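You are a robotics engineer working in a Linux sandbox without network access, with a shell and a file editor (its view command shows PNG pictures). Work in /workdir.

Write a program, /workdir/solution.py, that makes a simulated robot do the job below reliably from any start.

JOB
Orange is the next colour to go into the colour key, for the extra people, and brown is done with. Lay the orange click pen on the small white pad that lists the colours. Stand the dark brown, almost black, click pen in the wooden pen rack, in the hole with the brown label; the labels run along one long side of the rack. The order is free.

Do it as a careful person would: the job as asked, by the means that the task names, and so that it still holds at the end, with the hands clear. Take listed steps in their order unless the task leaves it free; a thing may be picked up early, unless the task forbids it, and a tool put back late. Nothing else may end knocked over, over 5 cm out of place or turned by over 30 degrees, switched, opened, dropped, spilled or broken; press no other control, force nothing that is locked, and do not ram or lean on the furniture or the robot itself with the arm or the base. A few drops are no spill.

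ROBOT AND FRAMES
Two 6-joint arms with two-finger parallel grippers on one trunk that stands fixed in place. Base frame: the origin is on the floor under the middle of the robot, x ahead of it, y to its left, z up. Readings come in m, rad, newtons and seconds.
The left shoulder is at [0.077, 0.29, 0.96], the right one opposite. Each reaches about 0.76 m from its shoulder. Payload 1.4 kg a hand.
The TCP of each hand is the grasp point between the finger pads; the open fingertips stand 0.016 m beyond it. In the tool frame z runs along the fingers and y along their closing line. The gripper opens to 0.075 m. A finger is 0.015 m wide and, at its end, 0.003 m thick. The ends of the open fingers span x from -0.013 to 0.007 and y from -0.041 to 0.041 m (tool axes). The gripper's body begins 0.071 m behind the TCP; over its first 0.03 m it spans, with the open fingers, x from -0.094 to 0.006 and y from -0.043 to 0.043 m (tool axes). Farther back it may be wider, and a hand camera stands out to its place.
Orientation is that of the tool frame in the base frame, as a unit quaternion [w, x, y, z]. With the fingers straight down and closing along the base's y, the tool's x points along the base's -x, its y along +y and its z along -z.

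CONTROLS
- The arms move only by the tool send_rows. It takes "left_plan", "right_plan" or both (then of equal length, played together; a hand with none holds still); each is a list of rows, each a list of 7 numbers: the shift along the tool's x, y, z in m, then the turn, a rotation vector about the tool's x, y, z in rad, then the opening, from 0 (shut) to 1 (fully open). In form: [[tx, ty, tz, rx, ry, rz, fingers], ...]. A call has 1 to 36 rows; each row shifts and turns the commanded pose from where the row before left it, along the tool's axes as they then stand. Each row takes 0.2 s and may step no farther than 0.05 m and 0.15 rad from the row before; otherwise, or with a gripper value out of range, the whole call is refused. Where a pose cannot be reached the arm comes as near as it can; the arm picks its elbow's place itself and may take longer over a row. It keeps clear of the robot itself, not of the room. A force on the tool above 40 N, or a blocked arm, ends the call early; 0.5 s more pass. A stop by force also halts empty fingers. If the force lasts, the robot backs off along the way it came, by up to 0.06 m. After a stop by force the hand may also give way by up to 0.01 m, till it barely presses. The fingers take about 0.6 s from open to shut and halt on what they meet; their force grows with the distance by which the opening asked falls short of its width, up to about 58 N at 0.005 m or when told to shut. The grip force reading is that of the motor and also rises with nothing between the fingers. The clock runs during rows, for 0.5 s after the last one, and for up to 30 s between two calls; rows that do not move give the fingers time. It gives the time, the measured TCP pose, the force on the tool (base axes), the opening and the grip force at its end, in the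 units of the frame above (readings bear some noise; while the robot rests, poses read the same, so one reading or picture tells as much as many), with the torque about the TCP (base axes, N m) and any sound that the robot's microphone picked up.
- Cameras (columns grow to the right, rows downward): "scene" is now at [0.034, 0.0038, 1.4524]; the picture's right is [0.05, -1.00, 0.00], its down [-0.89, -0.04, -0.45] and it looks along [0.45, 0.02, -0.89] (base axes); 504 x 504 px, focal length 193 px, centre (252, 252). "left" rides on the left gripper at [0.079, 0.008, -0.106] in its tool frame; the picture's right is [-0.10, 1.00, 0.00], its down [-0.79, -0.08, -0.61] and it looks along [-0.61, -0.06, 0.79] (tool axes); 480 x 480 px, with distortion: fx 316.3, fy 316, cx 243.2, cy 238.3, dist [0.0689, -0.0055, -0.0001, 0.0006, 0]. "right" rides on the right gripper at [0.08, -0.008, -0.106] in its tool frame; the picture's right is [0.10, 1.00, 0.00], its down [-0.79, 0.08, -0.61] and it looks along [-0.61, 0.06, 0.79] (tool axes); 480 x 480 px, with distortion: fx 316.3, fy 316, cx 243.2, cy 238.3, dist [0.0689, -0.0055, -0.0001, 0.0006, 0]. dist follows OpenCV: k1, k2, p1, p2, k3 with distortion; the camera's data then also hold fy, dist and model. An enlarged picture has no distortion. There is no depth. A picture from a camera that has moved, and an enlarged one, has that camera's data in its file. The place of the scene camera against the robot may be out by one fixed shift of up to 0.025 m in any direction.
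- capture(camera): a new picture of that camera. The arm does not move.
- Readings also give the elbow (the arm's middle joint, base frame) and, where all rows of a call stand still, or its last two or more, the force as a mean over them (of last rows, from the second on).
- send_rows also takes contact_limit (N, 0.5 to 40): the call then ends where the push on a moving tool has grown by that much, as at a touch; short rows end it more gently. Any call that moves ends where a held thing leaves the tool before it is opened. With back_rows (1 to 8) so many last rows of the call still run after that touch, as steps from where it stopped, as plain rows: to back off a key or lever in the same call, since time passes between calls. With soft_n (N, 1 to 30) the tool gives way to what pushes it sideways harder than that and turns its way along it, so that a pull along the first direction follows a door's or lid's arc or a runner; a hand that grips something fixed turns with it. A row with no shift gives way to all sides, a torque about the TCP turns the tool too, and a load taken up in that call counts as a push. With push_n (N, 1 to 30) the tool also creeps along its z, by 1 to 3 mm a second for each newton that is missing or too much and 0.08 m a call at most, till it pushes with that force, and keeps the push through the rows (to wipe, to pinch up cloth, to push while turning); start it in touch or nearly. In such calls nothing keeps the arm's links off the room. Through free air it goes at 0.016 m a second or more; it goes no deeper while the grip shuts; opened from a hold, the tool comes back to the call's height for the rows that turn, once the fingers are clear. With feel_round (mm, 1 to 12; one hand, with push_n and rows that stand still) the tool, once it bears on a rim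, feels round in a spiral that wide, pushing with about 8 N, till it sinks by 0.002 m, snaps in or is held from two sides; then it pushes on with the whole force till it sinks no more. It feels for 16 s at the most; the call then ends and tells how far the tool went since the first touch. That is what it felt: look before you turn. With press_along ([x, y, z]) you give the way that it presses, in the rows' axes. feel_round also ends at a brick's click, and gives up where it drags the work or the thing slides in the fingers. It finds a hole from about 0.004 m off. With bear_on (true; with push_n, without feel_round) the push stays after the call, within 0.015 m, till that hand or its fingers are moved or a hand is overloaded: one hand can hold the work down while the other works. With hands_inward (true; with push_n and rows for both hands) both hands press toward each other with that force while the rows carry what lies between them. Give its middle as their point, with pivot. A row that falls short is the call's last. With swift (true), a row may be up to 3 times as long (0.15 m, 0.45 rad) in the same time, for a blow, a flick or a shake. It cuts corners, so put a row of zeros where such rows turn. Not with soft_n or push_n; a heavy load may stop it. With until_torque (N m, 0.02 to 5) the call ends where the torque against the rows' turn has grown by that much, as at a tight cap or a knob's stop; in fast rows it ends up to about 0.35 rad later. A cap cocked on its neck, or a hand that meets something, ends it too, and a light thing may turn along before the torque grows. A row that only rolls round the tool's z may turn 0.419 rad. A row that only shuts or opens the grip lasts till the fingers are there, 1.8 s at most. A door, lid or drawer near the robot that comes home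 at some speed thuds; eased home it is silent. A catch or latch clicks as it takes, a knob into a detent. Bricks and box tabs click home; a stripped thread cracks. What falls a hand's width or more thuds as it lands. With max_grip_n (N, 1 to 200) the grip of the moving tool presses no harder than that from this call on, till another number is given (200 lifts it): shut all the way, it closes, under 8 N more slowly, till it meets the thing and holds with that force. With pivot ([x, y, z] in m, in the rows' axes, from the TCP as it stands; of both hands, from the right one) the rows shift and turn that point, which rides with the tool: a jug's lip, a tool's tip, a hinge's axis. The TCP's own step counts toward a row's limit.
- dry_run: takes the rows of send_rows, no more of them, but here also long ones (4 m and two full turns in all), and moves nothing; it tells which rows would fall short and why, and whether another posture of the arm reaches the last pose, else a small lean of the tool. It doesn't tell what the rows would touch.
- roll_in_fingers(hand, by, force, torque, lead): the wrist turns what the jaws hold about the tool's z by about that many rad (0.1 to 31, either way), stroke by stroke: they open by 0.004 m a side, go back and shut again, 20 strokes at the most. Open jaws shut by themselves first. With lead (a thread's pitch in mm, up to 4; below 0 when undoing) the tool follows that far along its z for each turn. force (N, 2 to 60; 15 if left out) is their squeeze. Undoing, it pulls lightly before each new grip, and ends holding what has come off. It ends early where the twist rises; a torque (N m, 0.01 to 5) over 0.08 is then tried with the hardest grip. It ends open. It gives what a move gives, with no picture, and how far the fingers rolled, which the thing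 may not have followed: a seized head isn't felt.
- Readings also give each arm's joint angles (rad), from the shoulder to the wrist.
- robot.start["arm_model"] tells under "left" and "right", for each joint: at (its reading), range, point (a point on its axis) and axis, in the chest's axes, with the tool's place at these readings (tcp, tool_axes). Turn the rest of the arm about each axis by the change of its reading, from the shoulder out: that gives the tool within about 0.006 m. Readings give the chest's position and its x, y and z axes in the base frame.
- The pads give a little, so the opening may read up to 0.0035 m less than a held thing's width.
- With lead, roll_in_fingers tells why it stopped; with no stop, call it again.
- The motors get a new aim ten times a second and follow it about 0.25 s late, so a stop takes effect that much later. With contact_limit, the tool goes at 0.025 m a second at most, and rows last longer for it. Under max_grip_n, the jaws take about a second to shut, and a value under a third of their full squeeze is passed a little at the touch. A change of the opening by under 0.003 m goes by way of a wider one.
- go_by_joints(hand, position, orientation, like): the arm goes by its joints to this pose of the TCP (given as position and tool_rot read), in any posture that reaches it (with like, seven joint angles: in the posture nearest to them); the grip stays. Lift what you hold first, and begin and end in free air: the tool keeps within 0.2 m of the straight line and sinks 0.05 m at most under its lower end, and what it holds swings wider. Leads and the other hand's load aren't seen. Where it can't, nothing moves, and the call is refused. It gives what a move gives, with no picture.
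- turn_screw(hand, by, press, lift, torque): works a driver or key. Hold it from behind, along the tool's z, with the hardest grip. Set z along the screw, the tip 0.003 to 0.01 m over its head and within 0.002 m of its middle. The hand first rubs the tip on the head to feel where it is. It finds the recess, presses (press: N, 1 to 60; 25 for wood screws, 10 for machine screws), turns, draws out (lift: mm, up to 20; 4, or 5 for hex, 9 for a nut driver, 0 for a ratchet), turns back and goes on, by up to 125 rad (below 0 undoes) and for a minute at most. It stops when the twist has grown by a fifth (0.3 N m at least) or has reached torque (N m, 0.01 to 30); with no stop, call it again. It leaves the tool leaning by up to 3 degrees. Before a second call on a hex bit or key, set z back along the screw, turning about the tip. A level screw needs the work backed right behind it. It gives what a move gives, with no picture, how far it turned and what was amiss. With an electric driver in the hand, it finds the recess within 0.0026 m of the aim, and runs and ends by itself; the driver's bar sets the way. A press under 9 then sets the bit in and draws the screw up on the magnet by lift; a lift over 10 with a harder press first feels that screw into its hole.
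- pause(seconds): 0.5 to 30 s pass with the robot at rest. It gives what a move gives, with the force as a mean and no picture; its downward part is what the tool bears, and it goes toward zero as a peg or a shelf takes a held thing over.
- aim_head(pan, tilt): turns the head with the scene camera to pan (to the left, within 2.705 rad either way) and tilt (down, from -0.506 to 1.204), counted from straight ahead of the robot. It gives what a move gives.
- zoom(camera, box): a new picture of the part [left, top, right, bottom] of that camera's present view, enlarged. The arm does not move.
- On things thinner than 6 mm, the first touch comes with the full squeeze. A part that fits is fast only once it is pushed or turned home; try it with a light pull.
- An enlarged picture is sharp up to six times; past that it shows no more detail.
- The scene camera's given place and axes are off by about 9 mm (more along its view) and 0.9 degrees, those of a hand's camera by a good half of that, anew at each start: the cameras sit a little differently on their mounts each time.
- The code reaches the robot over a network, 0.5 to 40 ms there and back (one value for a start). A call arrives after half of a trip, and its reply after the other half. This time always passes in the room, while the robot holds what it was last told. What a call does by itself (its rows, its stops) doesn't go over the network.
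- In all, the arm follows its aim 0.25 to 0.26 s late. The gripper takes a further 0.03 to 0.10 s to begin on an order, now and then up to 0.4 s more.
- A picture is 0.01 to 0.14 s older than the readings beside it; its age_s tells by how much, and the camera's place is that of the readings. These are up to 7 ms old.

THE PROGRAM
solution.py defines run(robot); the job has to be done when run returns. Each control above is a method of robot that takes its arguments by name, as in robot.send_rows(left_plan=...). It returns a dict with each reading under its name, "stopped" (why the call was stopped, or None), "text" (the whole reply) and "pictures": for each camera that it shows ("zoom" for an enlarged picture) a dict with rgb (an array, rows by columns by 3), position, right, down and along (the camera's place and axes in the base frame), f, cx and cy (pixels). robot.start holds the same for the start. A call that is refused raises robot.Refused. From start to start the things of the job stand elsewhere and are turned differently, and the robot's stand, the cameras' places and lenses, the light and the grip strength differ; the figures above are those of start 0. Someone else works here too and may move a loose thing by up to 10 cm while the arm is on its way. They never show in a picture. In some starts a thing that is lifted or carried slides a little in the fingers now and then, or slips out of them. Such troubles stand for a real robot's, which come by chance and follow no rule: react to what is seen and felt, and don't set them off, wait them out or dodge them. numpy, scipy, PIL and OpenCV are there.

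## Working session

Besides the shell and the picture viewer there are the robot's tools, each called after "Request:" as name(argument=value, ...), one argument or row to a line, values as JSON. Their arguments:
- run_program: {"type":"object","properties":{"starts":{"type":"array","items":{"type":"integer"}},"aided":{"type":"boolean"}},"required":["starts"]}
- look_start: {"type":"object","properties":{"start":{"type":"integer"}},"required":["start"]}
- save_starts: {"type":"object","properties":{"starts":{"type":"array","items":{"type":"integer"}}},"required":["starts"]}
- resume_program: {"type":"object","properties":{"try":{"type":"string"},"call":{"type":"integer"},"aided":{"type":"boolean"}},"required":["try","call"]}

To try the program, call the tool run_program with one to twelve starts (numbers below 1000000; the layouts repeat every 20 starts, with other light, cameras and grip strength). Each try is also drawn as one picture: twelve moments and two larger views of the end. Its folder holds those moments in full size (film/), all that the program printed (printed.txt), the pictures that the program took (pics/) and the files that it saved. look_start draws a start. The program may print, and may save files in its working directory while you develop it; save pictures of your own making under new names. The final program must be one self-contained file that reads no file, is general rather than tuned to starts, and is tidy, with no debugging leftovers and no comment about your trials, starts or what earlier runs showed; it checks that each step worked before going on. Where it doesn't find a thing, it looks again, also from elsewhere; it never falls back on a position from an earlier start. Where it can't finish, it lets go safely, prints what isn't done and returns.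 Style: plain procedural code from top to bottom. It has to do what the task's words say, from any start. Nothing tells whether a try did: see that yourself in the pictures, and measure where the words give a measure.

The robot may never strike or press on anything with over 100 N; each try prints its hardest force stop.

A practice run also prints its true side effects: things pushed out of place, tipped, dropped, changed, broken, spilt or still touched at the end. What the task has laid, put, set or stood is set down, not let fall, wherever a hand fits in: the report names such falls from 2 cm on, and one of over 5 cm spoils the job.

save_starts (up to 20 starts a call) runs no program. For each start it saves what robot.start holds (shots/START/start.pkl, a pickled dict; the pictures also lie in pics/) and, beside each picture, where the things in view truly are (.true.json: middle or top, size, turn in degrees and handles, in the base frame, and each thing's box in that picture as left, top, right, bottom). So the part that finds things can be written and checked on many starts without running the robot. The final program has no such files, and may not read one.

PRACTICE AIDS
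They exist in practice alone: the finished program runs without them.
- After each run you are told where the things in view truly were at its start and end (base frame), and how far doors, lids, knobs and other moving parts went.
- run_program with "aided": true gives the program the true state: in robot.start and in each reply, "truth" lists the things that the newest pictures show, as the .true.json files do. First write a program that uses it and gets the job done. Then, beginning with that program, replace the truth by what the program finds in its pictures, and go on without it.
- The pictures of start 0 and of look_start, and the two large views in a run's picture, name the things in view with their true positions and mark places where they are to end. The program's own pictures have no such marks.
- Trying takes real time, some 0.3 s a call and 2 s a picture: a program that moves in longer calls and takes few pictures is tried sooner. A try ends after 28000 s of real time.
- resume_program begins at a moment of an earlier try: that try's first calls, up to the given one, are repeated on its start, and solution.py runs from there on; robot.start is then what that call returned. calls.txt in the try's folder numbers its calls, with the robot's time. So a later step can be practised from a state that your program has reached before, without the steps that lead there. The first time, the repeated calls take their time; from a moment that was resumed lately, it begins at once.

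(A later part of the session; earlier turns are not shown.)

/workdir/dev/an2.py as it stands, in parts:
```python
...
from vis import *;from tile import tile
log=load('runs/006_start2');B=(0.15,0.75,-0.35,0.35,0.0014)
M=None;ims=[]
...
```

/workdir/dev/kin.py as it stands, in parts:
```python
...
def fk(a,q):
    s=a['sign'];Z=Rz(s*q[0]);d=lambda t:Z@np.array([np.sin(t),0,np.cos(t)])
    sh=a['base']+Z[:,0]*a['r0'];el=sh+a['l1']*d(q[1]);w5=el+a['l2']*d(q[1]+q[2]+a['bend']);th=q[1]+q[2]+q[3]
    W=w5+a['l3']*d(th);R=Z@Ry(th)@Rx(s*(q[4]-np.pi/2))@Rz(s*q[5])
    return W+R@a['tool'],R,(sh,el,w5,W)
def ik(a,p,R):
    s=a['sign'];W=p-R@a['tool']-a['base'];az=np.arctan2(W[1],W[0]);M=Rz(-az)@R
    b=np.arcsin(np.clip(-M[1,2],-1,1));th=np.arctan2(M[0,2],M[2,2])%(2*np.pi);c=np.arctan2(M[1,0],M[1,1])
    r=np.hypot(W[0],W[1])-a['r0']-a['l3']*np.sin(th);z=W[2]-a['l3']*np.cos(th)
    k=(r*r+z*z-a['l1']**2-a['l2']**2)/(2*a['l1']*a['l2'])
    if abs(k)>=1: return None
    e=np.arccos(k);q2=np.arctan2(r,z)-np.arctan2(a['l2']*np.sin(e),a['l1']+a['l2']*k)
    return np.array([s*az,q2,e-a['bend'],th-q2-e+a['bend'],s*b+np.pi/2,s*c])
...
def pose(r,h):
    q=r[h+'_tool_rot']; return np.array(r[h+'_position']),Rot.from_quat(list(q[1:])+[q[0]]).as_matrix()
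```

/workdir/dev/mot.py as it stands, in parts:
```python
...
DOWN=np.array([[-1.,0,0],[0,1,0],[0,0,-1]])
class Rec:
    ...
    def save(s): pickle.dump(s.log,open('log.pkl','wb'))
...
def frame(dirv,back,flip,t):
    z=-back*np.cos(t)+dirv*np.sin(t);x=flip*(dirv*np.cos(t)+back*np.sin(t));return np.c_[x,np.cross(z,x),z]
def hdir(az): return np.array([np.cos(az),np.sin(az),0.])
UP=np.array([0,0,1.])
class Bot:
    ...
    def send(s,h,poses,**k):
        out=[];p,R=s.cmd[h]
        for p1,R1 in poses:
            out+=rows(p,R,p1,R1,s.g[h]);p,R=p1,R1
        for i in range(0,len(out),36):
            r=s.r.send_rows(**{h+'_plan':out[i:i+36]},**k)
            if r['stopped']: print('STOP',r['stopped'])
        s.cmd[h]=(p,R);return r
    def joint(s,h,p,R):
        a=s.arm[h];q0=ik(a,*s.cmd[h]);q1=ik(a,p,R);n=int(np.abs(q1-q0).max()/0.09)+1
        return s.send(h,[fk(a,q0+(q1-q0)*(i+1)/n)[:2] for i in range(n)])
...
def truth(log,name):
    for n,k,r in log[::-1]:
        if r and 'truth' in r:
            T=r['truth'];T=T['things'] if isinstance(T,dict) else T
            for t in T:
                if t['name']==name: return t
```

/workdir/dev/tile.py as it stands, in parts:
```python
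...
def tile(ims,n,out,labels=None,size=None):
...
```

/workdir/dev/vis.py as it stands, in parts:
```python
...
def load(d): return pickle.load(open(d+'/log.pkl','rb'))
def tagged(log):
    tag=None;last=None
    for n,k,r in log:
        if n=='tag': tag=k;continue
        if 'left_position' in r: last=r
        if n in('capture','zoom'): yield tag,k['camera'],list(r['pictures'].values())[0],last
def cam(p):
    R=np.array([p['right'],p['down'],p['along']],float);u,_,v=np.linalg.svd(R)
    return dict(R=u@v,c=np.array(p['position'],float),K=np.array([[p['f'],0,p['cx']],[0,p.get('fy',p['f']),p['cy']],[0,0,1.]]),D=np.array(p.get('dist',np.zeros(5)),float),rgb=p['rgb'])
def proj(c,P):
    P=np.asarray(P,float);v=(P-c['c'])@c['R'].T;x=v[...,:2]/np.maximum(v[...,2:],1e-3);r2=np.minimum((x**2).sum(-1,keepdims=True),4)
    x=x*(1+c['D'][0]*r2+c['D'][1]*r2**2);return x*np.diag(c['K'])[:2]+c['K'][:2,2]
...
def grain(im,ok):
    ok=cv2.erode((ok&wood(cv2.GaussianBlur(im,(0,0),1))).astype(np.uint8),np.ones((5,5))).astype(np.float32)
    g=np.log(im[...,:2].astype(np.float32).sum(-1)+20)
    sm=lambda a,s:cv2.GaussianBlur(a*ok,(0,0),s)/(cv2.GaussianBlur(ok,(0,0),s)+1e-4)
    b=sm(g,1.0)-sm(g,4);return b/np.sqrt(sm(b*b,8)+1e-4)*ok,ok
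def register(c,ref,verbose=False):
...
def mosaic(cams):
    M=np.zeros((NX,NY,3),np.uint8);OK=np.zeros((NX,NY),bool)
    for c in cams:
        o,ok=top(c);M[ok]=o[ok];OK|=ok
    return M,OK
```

```bash
cd /workdir
cat > solution.py <<'E'
import sys;sys.path.insert(0,'/workdir/dev')
from mot import *
PARK={'left':np.array([0.25,0.47,1.0]),'right':np.array([0.25,-0.47,1.0])}
def run(robot):
    b=Bot(robot);r=b.r;h='right';a=b.arm[h];rng=np.random.default_rng(0)
    b.send('left',[(PARK['left'],DOWN)])
    DB=np.array([5,20,18,9,5,5])*1e-3
    for p0,R in((np.array([0.38,-0.08,0.85]),frame(hdir(-1.2),UP,1,0.3)),(np.array([0.36,0.1,0.95]),frame(-UP,hdir(np.radians(-95)),1,0.35))):
        b.joint(h,p0+[0,0,0.03],R)
        for name,A,n in(('D1.5',1.5,12),('D2.2',2.2,16),('D3',3.0,24),('B',0,0)):
            out=[];bias=np.zeros(6)
            for k in range(6):
                p=p0+rng.uniform(-0.006,0.006,3);qt=ik(a,p,R);E=[]
                for it in range(3):
                    if A:
                        seq=[qt+bias+DB*A*(1-0.7*i/n)*(-1)**i*np.array([1,1,-1,1,1,1]) for i in range(n)]+[qt+bias]
                    else:
                        e=qt-ik(a,*pose(r.last,h));seq=[qt+np.where(np.abs(e)>DB*0.2,np.sign(e)*DB*0.65,0)]*2
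                    b.send(h,[fk(a,q)[:2] for q in seq]);pm,Rm=pose(r.last,h);e=qt-ik(a,pm,Rm);E.append((pm-p)*1000)
                    if A: bias+=0.5*e
                    if it==0: e0=e
                out.append(np.r_[np.ravel(E),e0*1000])
            print(name,'rms xyz per iteration',np.sqrt(np.mean(np.square(out),0)).round(1),'bias',(bias*1000).round(0))
    r.save()
E
```

```text
(no output)
```

Request:
run_program(
  starts=[1],
  aided=true,
)

```text
start 1: the program ran to its end; ended at 498 s after 147 calls; force stops 0; side effects: none; picture: runs/007_start1/film.png
truly, at the start (base frame, m): orange click pen middle [0.49, -0.087, 0.765], turned -58.0 degrees; color key pad middle [0.64, -0.278, 0.763], turned 42.0 degrees; brown click pen middle [0.443, 0.029, 0.765], turned -151.0 degrees; brown rack hole top [0.377, 0.175, 0.77], turned -45.0 degrees; pen rack middle [0.368, 0.184, 0.789], turned -45.0 degrees; brown pen clip middle [0.482, 0.051, 0.772], turned to -0.0 degrees (shut 0.0, open 9.0); orange pen clip middle [0.467, -0.049, 0.772], turned to -0.0 degrees (shut 0.0, open 9.0); brown pen button middle [0.499, 0.06, 0.765], slid to -0.0 (shut 0.0, open 0.008); orange pen button middle [0.457, -0.033, 0.765], slid to -0.0 (shut 0.0, open 0.008); teal pen button middle [0.487, 0.231, 0.765], slid to -0.0 (shut 0.0, open 0.008); purple pen button middle [0.5, 0.229, 0.765], slid to -0.0 (shut 0.0, open 0.008); red pen clip middle [0.512, 0.222, 0.771], turned to -0.0 degrees (shut 0.0, open 9.0); lime green pen button middle [0.539, 0.085, 0.765], slid to -0.0 (shut 0.0, open 0.008); teal pen clip middle [0.495, 0.249, 0.769], turned to -0.0 degrees (shut 0.0, open 9.0); blue pen button middle [0.551, 0.099, 0.765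], slid to 0.0035 (shut 0.0, open 0.008); purple pen clip middle [0.518, 0.239, 0.769], turned to -0.0 degrees (shut 0.0, open 9.0)
truly, at the end (base frame, m): color key pad middle [0.64, -0.278, 0.763], turned 42.0 degrees; brown click pen middle [0.443, 0.029, 0.765], turned -151.0 degrees; brown rack hole top [0.377, 0.175, 0.77], turned -45.0 degrees; pen rack middle [0.368, 0.184, 0.789], turned -45.0 degrees; brown pen clip middle [0.482, 0.051, 0.772], turned to -0.0 degrees (shut 0.0, open 9.0); brown pen button middle [0.499, 0.06, 0.765], slid to -0.0 (shut 0.0, open 0.008); yellow pencil middle [0.229, 0.533, 0.763], turned 48.0 degrees; notepad middle [0.311, 0.46, 0.763], turned -48.0 degrees; lime green pen button middle [0.539, 0.085, 0.765], slid to -0.0 (shut 0.0, open 0.008); teal pen button middle [0.487, 0.231, 0.765], slid to -0.0 (shut 0.0, open 0.008); red pen clip middle [0.512, 0.222, 0.771], turned to -0.0 degrees (shut 0.0, open 9.0); eraser middle [0.156, 0.552, 0.766], turned 35.0 degrees; purple pen button middle [0.5, 0.229, 0.765], slid to -0.0 (shut 0.0, open 0.008); blue pen button middle [0.551, 0.099, 0.765], slid to 0.0035 (shut 0.0, open 0.008); teal pen clip middle [0.495, 0.249, 0.769], turned to -0.0 degrees (shut 0.0, open 9.0); blue pen clip middle [0.56, 0.084, 0.769], turned to -0.0 degrees (shut 0.0, open 9.0)
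truly, parts that move: brown pen clip turns from 0 (shut) to 9 (open) degrees: -0 at the start, -0 to -0 on the way, -0 at the end; orange pen clip turns from 0 (shut) to 9 (open) degrees: -0 at the start, -0 to -0 on the way, -0 at the end; brown pen button slides from 0 (shut) to 8 (open) mm: -0 at the start, -0 to -0 on the way, -0 at the end; orange pen button slides from 0 (shut) to 8 (open) mm: -0 at the start, -0 to -0 on the way, -0 at the end; teal pen button slides from 0 (shut) to 8 (open) mm: -0 at the start, -0 to -0 on the way, -0 at the end; purple pen button slides from 0 (shut) to 8 (open) mm: -0 at the start, -0 to -0 on the way, -0 at the end; red pen clip turns from 0 (shut) to 9 (open) degrees: -0 at the start, -0 to -0 on the way, -0 at the end; lime green pen button slides from 0 (shut) to 8 (open) mm: -0 at the start, -0 to -0 on the way, -0 at the end
D1.5 rms xyz per iteration [0.8 1.  1.4 0.7 0.8 1.1 0.9 0.9 1.1 1.3 1.6 4.2 3.5 1.3 1.8] bias [ -1.   3. -14.   4.   0.  -2.]
D2.2 rms xyz per iteration [1.3 1.4 1.  0.9 0.7 0.7 0.7 0.7 1.  1.5 3.3 8.9 3.7 1.4 2.3] bias [ -1.  10. -18.   5.  -2.   4.]
D3 rms xyz per iteration [ 1.2  1.2  1.6  1.1  0.8  1.   0.4  0.6  1.2  1.5  5.  10.6  6.5  0.9  3.6] bias [ -4.  12. -20.   6.  -1.  -0.]
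B rms xyz per iteration [ 3.2  2.3  2.1  2.1  1.6  1.4  1.9  1.6  1.3  3.5  6.3 17.6  4.8  2.2  3.5] bias [0. 0. 0. 0. 0. 0.]
D1.5 rms xyz per iteration [1.6 0.9 1.1 0.6 0.7 0.7 0.9 0.9 0.9 3.3 2.8 6.  6.1 5.9 2.6] bias [ -4.   3. -13.   6.  -1.  -0.]
D2.2 rms xyz per iteration [1.7 0.8 1.8 0.7 1.1 1.  1.1 0.8 0.8 3.  4.  6.  5.1 3.7 2.3] bias [-6. -1. -5.  2.  2. -0.]
D3 rms xyz per iteration [1.3 1.1 1.5 1.2 0.9 1.2 1.  1.2 1.  2.3 2.1 5.3 6.4 4.4 2.3] bias [ -5.   6. -16.   7.  -0.  -0.]
B rms xyz per iteration [2.7 0.6 0.9 2.  0.6 0.7 1.7 0.5 0.6 5.2 5.2 7.3 4.5 4.3 2.3] bias [0. 0. 0. 0. 0. 0.]
```

```bash
cd /workdir
cat > dev/an4.py <<'E'
import sys;sys.path.insert(0,'dev')
from vis import *;from tile import tile;from kin import *
np.set_printoptions(precision=4,suppress=True,linewidth=200)
def tips(rgb):
    f=cv2.resize(cv2.GaussianBlur(rgb,(0,0),0.7),None,fx=3,fy=3,interpolation=cv2.INTER_CUBIC).astype(np.float32)
    own=np.median(f[-150:,450:-450].reshape(-1,3),0);g=f*(own.mean()/own)
    m=((g.max(-1)-g.min(-1)<12+0.12*g.mean(-1))&(g.mean(-1)<2.2*own.mean()+15)).astype(np.uint8)
    m=cv2.morphologyEx(m,cv2.MORPH_OPEN,np.ones((5,5)))
    n,lab=cv2.connectedComponents(m);m=lab==np.bincount(lab[-150:,450:-450].ravel(),minlength=2)[1:].argmax()+1
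    out=[]
    for a,b in((300,720),(740,1200)):
        v,u=np.nonzero(m[450:,a:b]);k=v<v.min()+9;out.append([(u[k].mean()+a+0.5)/3,(v.min()+450)/3])
    return np.array(out),m
ims=[];D=[]
for s in range(20):
    d=pickle.load(open(f'shots/{s}/start.pkl','rb'))
    for h in('left','right'):
        p=d['pictures'][h];t,m=tips(p['rgb']);D.append((h,t,cam(p),pose(d,h)))
        for u,v in t:
            c=cv2.resize(cv2.getRectSubPix(p['rgb'],(40,40),(u-0.5,v+10-0.5)),None,fx=3,fy=3,interpolation=cv2.INTER_CUBIC)[...,::-1].copy();cv2.circle(c,(60,30),2,(0,255,0),-1);ims.append(c)
tile(ims,16,'dev/t.png')
for hand in('left','right'):
    X=[]
    for h,t,c,(p,R) in D:
        if h!=hand: continue
        n=cv2.undistortPoints(t[:,None],c['K'],c['D'])[:,0];ray=np.c_[n,[1,1]]@c['R']@R;o=R.T@(c['c']-p)
        s=np.linalg.lstsq(np.c_[-ray[0],ray[1]],np.array([0,0.078,0]),rcond=None)[0];mid=o+(ray[0]*s[0]+ray[1]*s[1])/2
        X.append(np.r_[mid,(ray[1]*s[1]-ray[0]*s[0])[[0,2]]]*1000)
    X=np.array(X);print(hand,np.median(X,0),X.mean(0),X.std(0));print(X[:,:3].round(0).T)
E
python3 dev/an4.py
```

```text
left [ 5.9982 -1.1218 13.0556  0.2197  0.1313] [ 6.7717 -0.6869 13.7694 -0.5207 -0.2685] [6.3336 4.4647 5.5821 3.9414 2.1248]
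[[26. -3.  2.  2. 13.  3.  7.  5. 13. 10.  5.  4.  9. 14.  6.  7.  6.  2.  7. -2.]
 [-5. -3. -7. -3.  3. -2. -1.  0.  6.  1.  1. -4.  8. -0.  2. -2. -8. -5.  8. -3.]
 [ 1. 18. 19. 24. 12. 24. 14. 11. 12.  8. 13. 18. 15. 10.  9. 13. 19. 16. 13.  6.]]
right [ 8.2881  0.918  10.3773 -0.3422 -0.2089] [ 9.4571 -0.1859  7.2144 -1.168  -1.5226] [ 8.098   3.8285 19.1999  3.7863  5.838 ]
[[ 41.  13.  11.   5.  13.   8.   5.  11.   5.  -4.  12.   7.   3.   9.   5.  11.  10.   7.   9.   8.]
 [-12.  -1.   2.   1.  -3.   3.   1.   3.   1.   3.   3.   4.  -0.  -4.  -0.   2.  -5.  -0.   4.  -3.]
 [-74.   9.  11.  14.   1.  11.  15.  10.  10.  25.  15.   6.  13.   9.  20.   7.  12.   8.  13.  10.]]
```

View /workdir/dev/t.png

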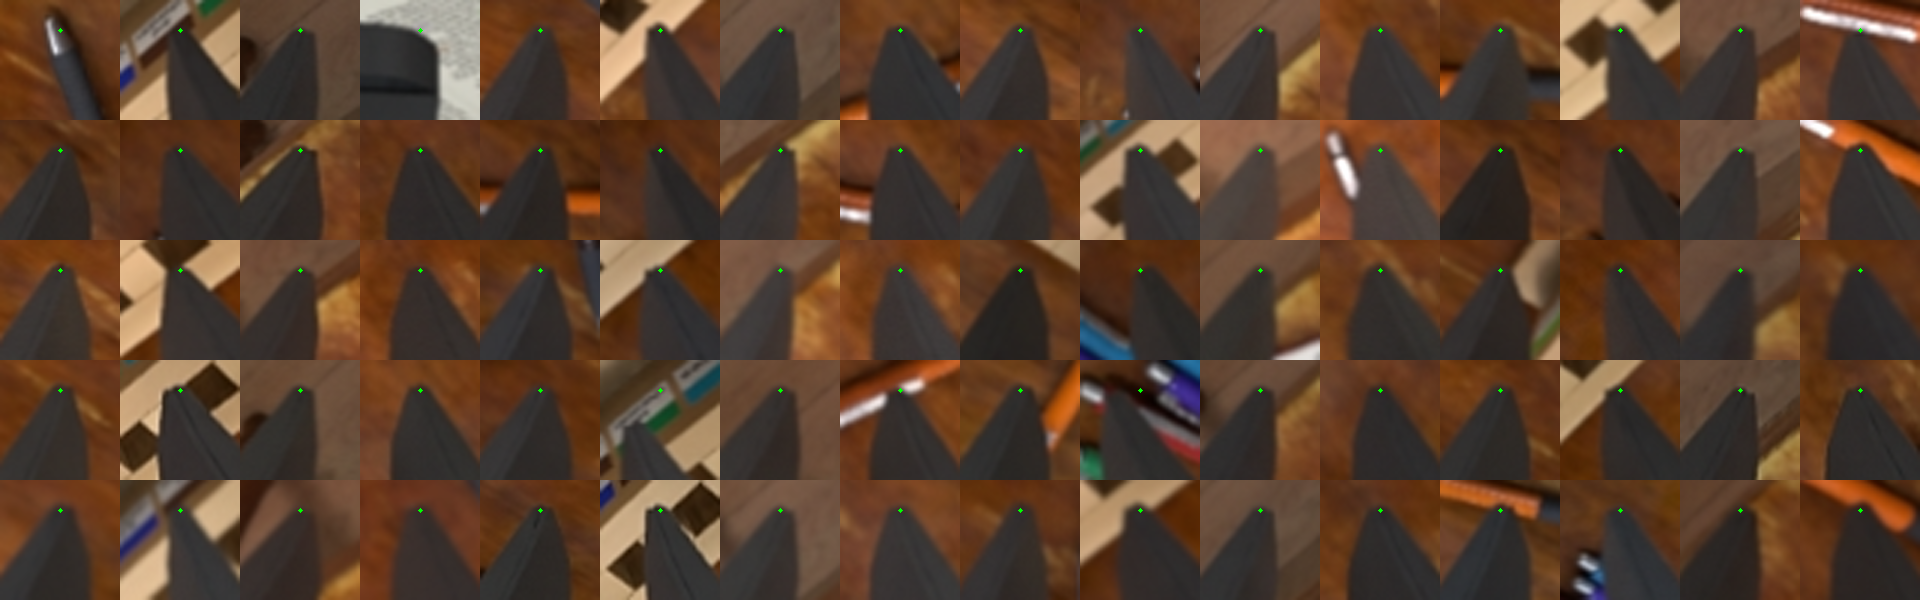

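```bash
cd /workdir
cat > dev/an5.py <<'E'
import sys;sys.path.insert(0,'dev')
from vis import *;from tile import tile;from mot import *
def patch(c,o,u,v,nu,nv,res):
    a,b=np.meshgrid((np.arange(nu)-nu/2+.5)*res,(np.arange(nv)-nv/2+.5)*res);uv=(proj(c,o+a[...,None]*u+b[...,None]*v)-0.5).astype(np.float32)
    im=cv2.remap(c['rgb'],uv[...,0],uv[...,1],cv2.INTER_CUBIC)[...,::-1].copy()
    for k in range(-20,21):
        x=int(nu/2+k*0.01/res);cv2.line(im,(x,0),(x,6 if k%5 else 14),(0,255,0));y=int(nv/2+k*0.01/res);cv2.line(im,(0,y),(6 if k%5 else 14,y),(0,255,0))
    return im
log=load('runs/006_start2');T=list(tagged(log));c=[cam(p) for t,_,p,l in T if t=='rack'][0]
# solve scene camera from truth boxes of rack / pad / pens is coarse; use hole centroids
u=hdir(np.radians(-45));v=hdir(np.radians(-135));o=np.array([0.3323,0.1485,0.818])
im=patch(c,o,u,v,1400,500,0.0002);g=cv2.GaussianBlur(im[...,2],(0,0),2)
n,lab,st,cen=cv2.connectedComponentsWithStats((g<140).astype(np.uint8));H=np.array([cen[i] for i in range(n) if 3000<st[i,4]<7000]);H=H[np.argsort(H[:,0])];print(H,np.diff(H[:,0])*0.2)
o2=o+(H.mean(0)[0]-699.5)*0.0002*u+(H.mean(0)[1]-249.5)*0.0002*v
ims=[patch(c,o2,u,v,1400,300,0.0002),patch(c,o2+0.017*v-[0,0,0.03],u,-UP,1400,300,0.0002)]
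M,OK=mosaic([cam(p) for t,c,p,l in T if t=='survey']);ref,_=grain(M,OK)
for name in('brown','orange'):
    c=register([cam(p) for t,_,p,l in T if t==(name+' click pen','right',0.07)][0],ref);t=truth(log,name+' click pen');d=hdir(np.radians(t['yaw']))
    ims.append(patch(c,np.array(t['centre'])+[0.011,-0.008,0],d,np.cross(d,UP),1400,300,0.000125))
tile(ims,1,'dev/t.png')
E
python3 dev/an5.py
```

```text
[[ 266.4766  202.6096]
 [ 397.7441  203.5291]
 [ 528.8569  204.6726]
 [ 660.4227  205.6691]
 [ 792.2186  206.9563]
 [ 923.997   208.0091]
 [1055.511   209.2689]
 [1187.8154  210.3144]] [26.2535 26.2226 26.3132 26.3592 26.3557 26.3028 26.4609]
```

View /workdir/dev/t.png

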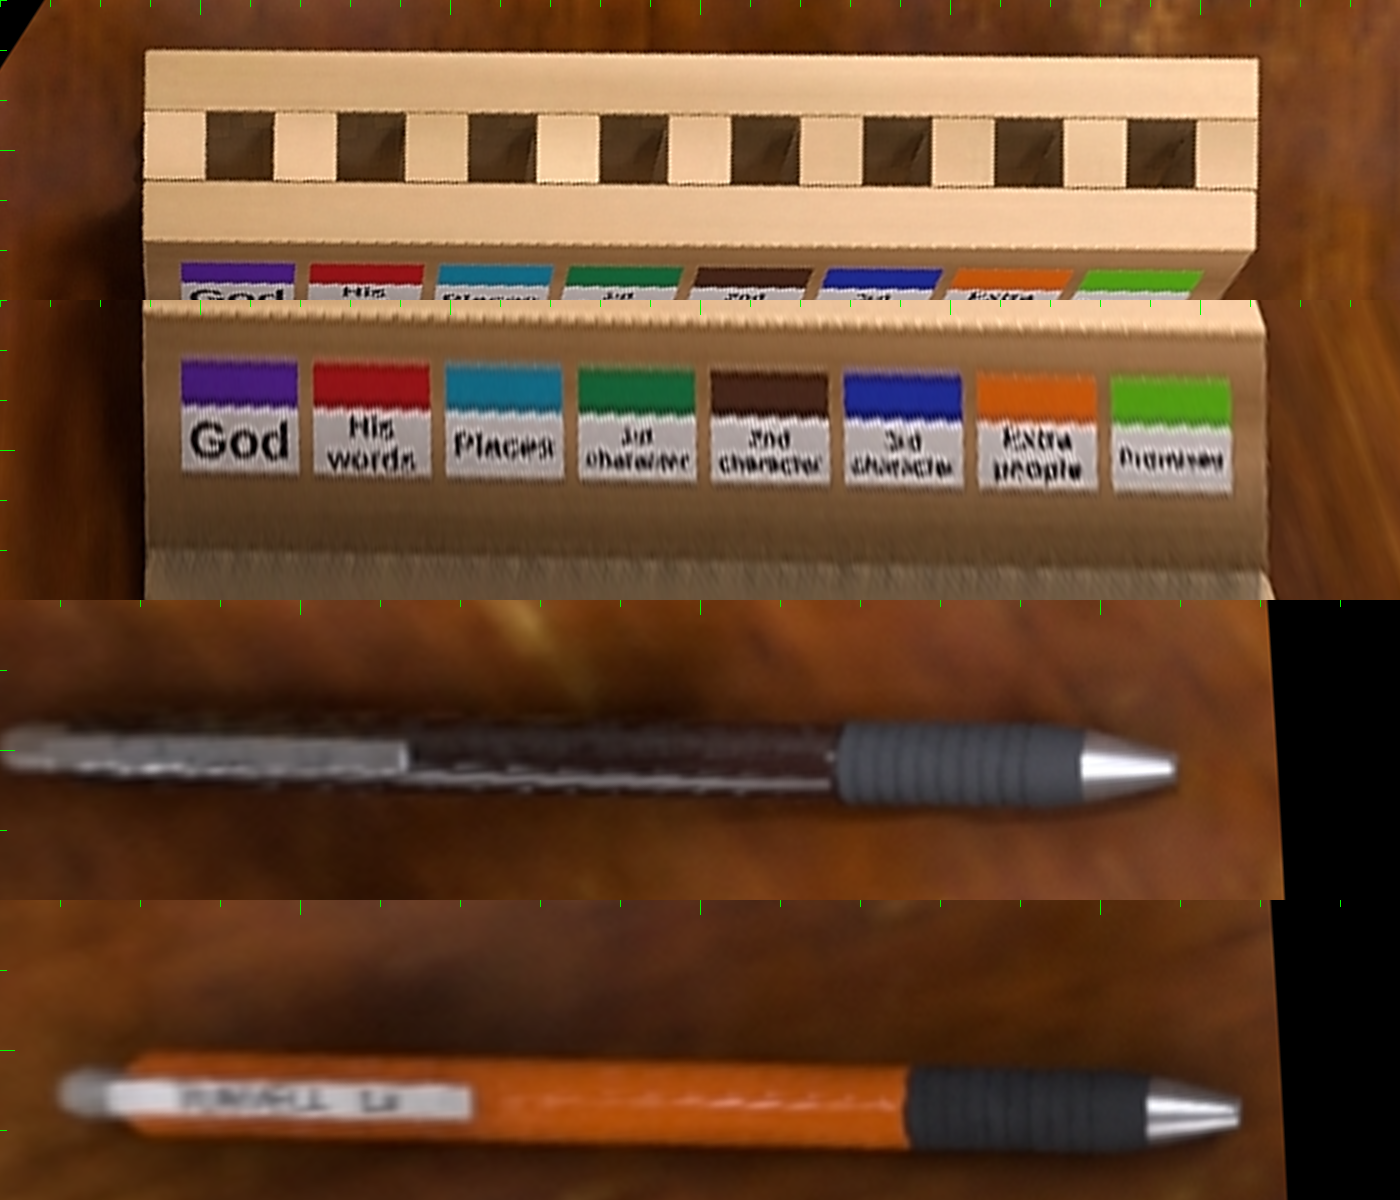

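```bash
cd /workdir
cat > dev/an6.py <<'E'
import sys,json;sys.path.insert(0,'dev')
from vis import *
for s in range(20):
    d=pickle.load(open(f'shots/{s}/start.pkl','rb'));line=f'{s:2}'
    for h in('scene','left','right'):
        im=d['pictures'][h]['rgb'];f=im.astype(float)
        if h=='scene':
            c=cam(d['pictures'][h]);uv=proj(c,np.array([[x,y,0.76] for x in np.arange(.3,.7,.01) for y in np.arange(0,.3,.01)])).astype(int);px=f[uv[:,1],uv[:,0]];px=px[px[:,2]<0.5*px[:,0]]
            uv=proj(c,np.array([[0.05,y,0.9] for y in np.arange(-.15,.15,.01)])).astype(int).clip(0,503);g=f[uv[:,1],uv[:,0]]
        else: px=f[f[...,2]<0.45*f[...,0]];g=f[-50:,150:330].reshape(-1,3)
        line+=f'  {h} wood {np.median(px,0).astype(int)!s:14} gray {np.median(g,0).astype(int)!s:11}'
    print(line)
E
python3 dev/an6.py
```

```text
 0  scene wood [83 46 23]     gray [56 58 64]   left wood [96 52 24]     gray [41 41 41]   right wood [97 55 27]     gray [51 52 51] 
 1  scene wood [81 46 23]     gray [53 55 61]   left wood [105  56  26]  gray [54 52 53]   right wood [106  61  31]  gray [55 57 59] 
 2  scene wood [100  55  27]  gray [64 64 72]   left wood [109  59  27]  gray [50 50 52]   right wood [115  63  31]  gray [59 58 59] 
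 3  scene wood [105  59  30]  gray [64 64 68]   left wood [99 54 24]     gray [46 46 47]   right wood [116  61  30]  gray [57 55 56] 
 4  scene wood [110  63  32]  gray [75 75 81]   left wood [95 51 22]     gray [48 48 50]   right wood [101  54  26]  gray [51 49 46] 
 5  scene wood [107  60  30]  gray [69 71 77]   left wood [89 47 21]     gray [35 35 35]   right wood [114  63  31]  gray [57 55 55] 
 6  scene wood [108  59  28]  gray [66 64 68]   left wood [96 52 26]     gray [44 45 48]   right wood [148  77  39]  gray [75 70 67] 
 7  scene wood [108  58  27]  gray [72 68 71]   left wood [95 49 22]     gray [39 36 34]   right wood [110  61  31]  gray [57 56 55] 
 8  scene wood [104  58  28]  gray [64 63 67]   left wood [114  61  28]  gray [56 53 53]   right wood [115  60  29]  gray [53 48 45] 
 9  scene wood [87 49 26]     gray [61 64 73]   left wood [94 52 25]     gray [52 53 56]   right wood [121  66  33]  gray [55 54 55] 
10  scene wood [110  60  27]  gray [65 64 67]   left wood [90 49 21]     gray [42 41 39]   right wood [103  57  27]  gray [44 43 42] 
11  scene wood [89 49 24]     gray [56 55 58]   left wood [96 50 23]     gray [39 38 39]   right wood [95 52 27]     gray [49 48 46] 
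12  scene wood [74 38 13]     gray [42 44 48]   left wood [98 53 26]     gray [46 46 47]   right wood [104  58  29]  gray [55 55 53] 
13  scene wood [102  51  22]  gray [64 61 64]   left wood [90 48 22]     gray [49 50 52]   right wood [101  54  26]  gray [56 53 52] 
14  scene wood [92 51 24]     gray [61 62 67]   left wood [100  56  24]  gray [49 50 51]   right wood [100  54  25]  gray [39 39 41] 
15  scene wood [86 47 22]     gray [57 57 61]   left wood [87 48 23]     gray [42 44 45]   right wood [100  56  27]  gray [48 47 47] 
16  scene wood [88 46 22]     gray [60 60 64]   left wood [100  55  25]  gray [50 52 54]   right wood [118  61  29]  gray [59 53 51] 
17  scene wood [97 52 25]     gray [66 66 71]   left wood [90 49 22]     gray [48 50 53]   right wood [118  66  34]  gray [61 60 60] 
18  scene wood [96 54 29]     gray [65 66 71]   left wood [93 49 23]     gray [47 47 49]   right wood [99 56 27]     gray [53 54 56] 
19  scene wood [92 53 28]     gray [61 63 70]   left wood [90 52 26]     gray [55 58 60]   right wood [93 48 21]     gray [44 42 41] 
```

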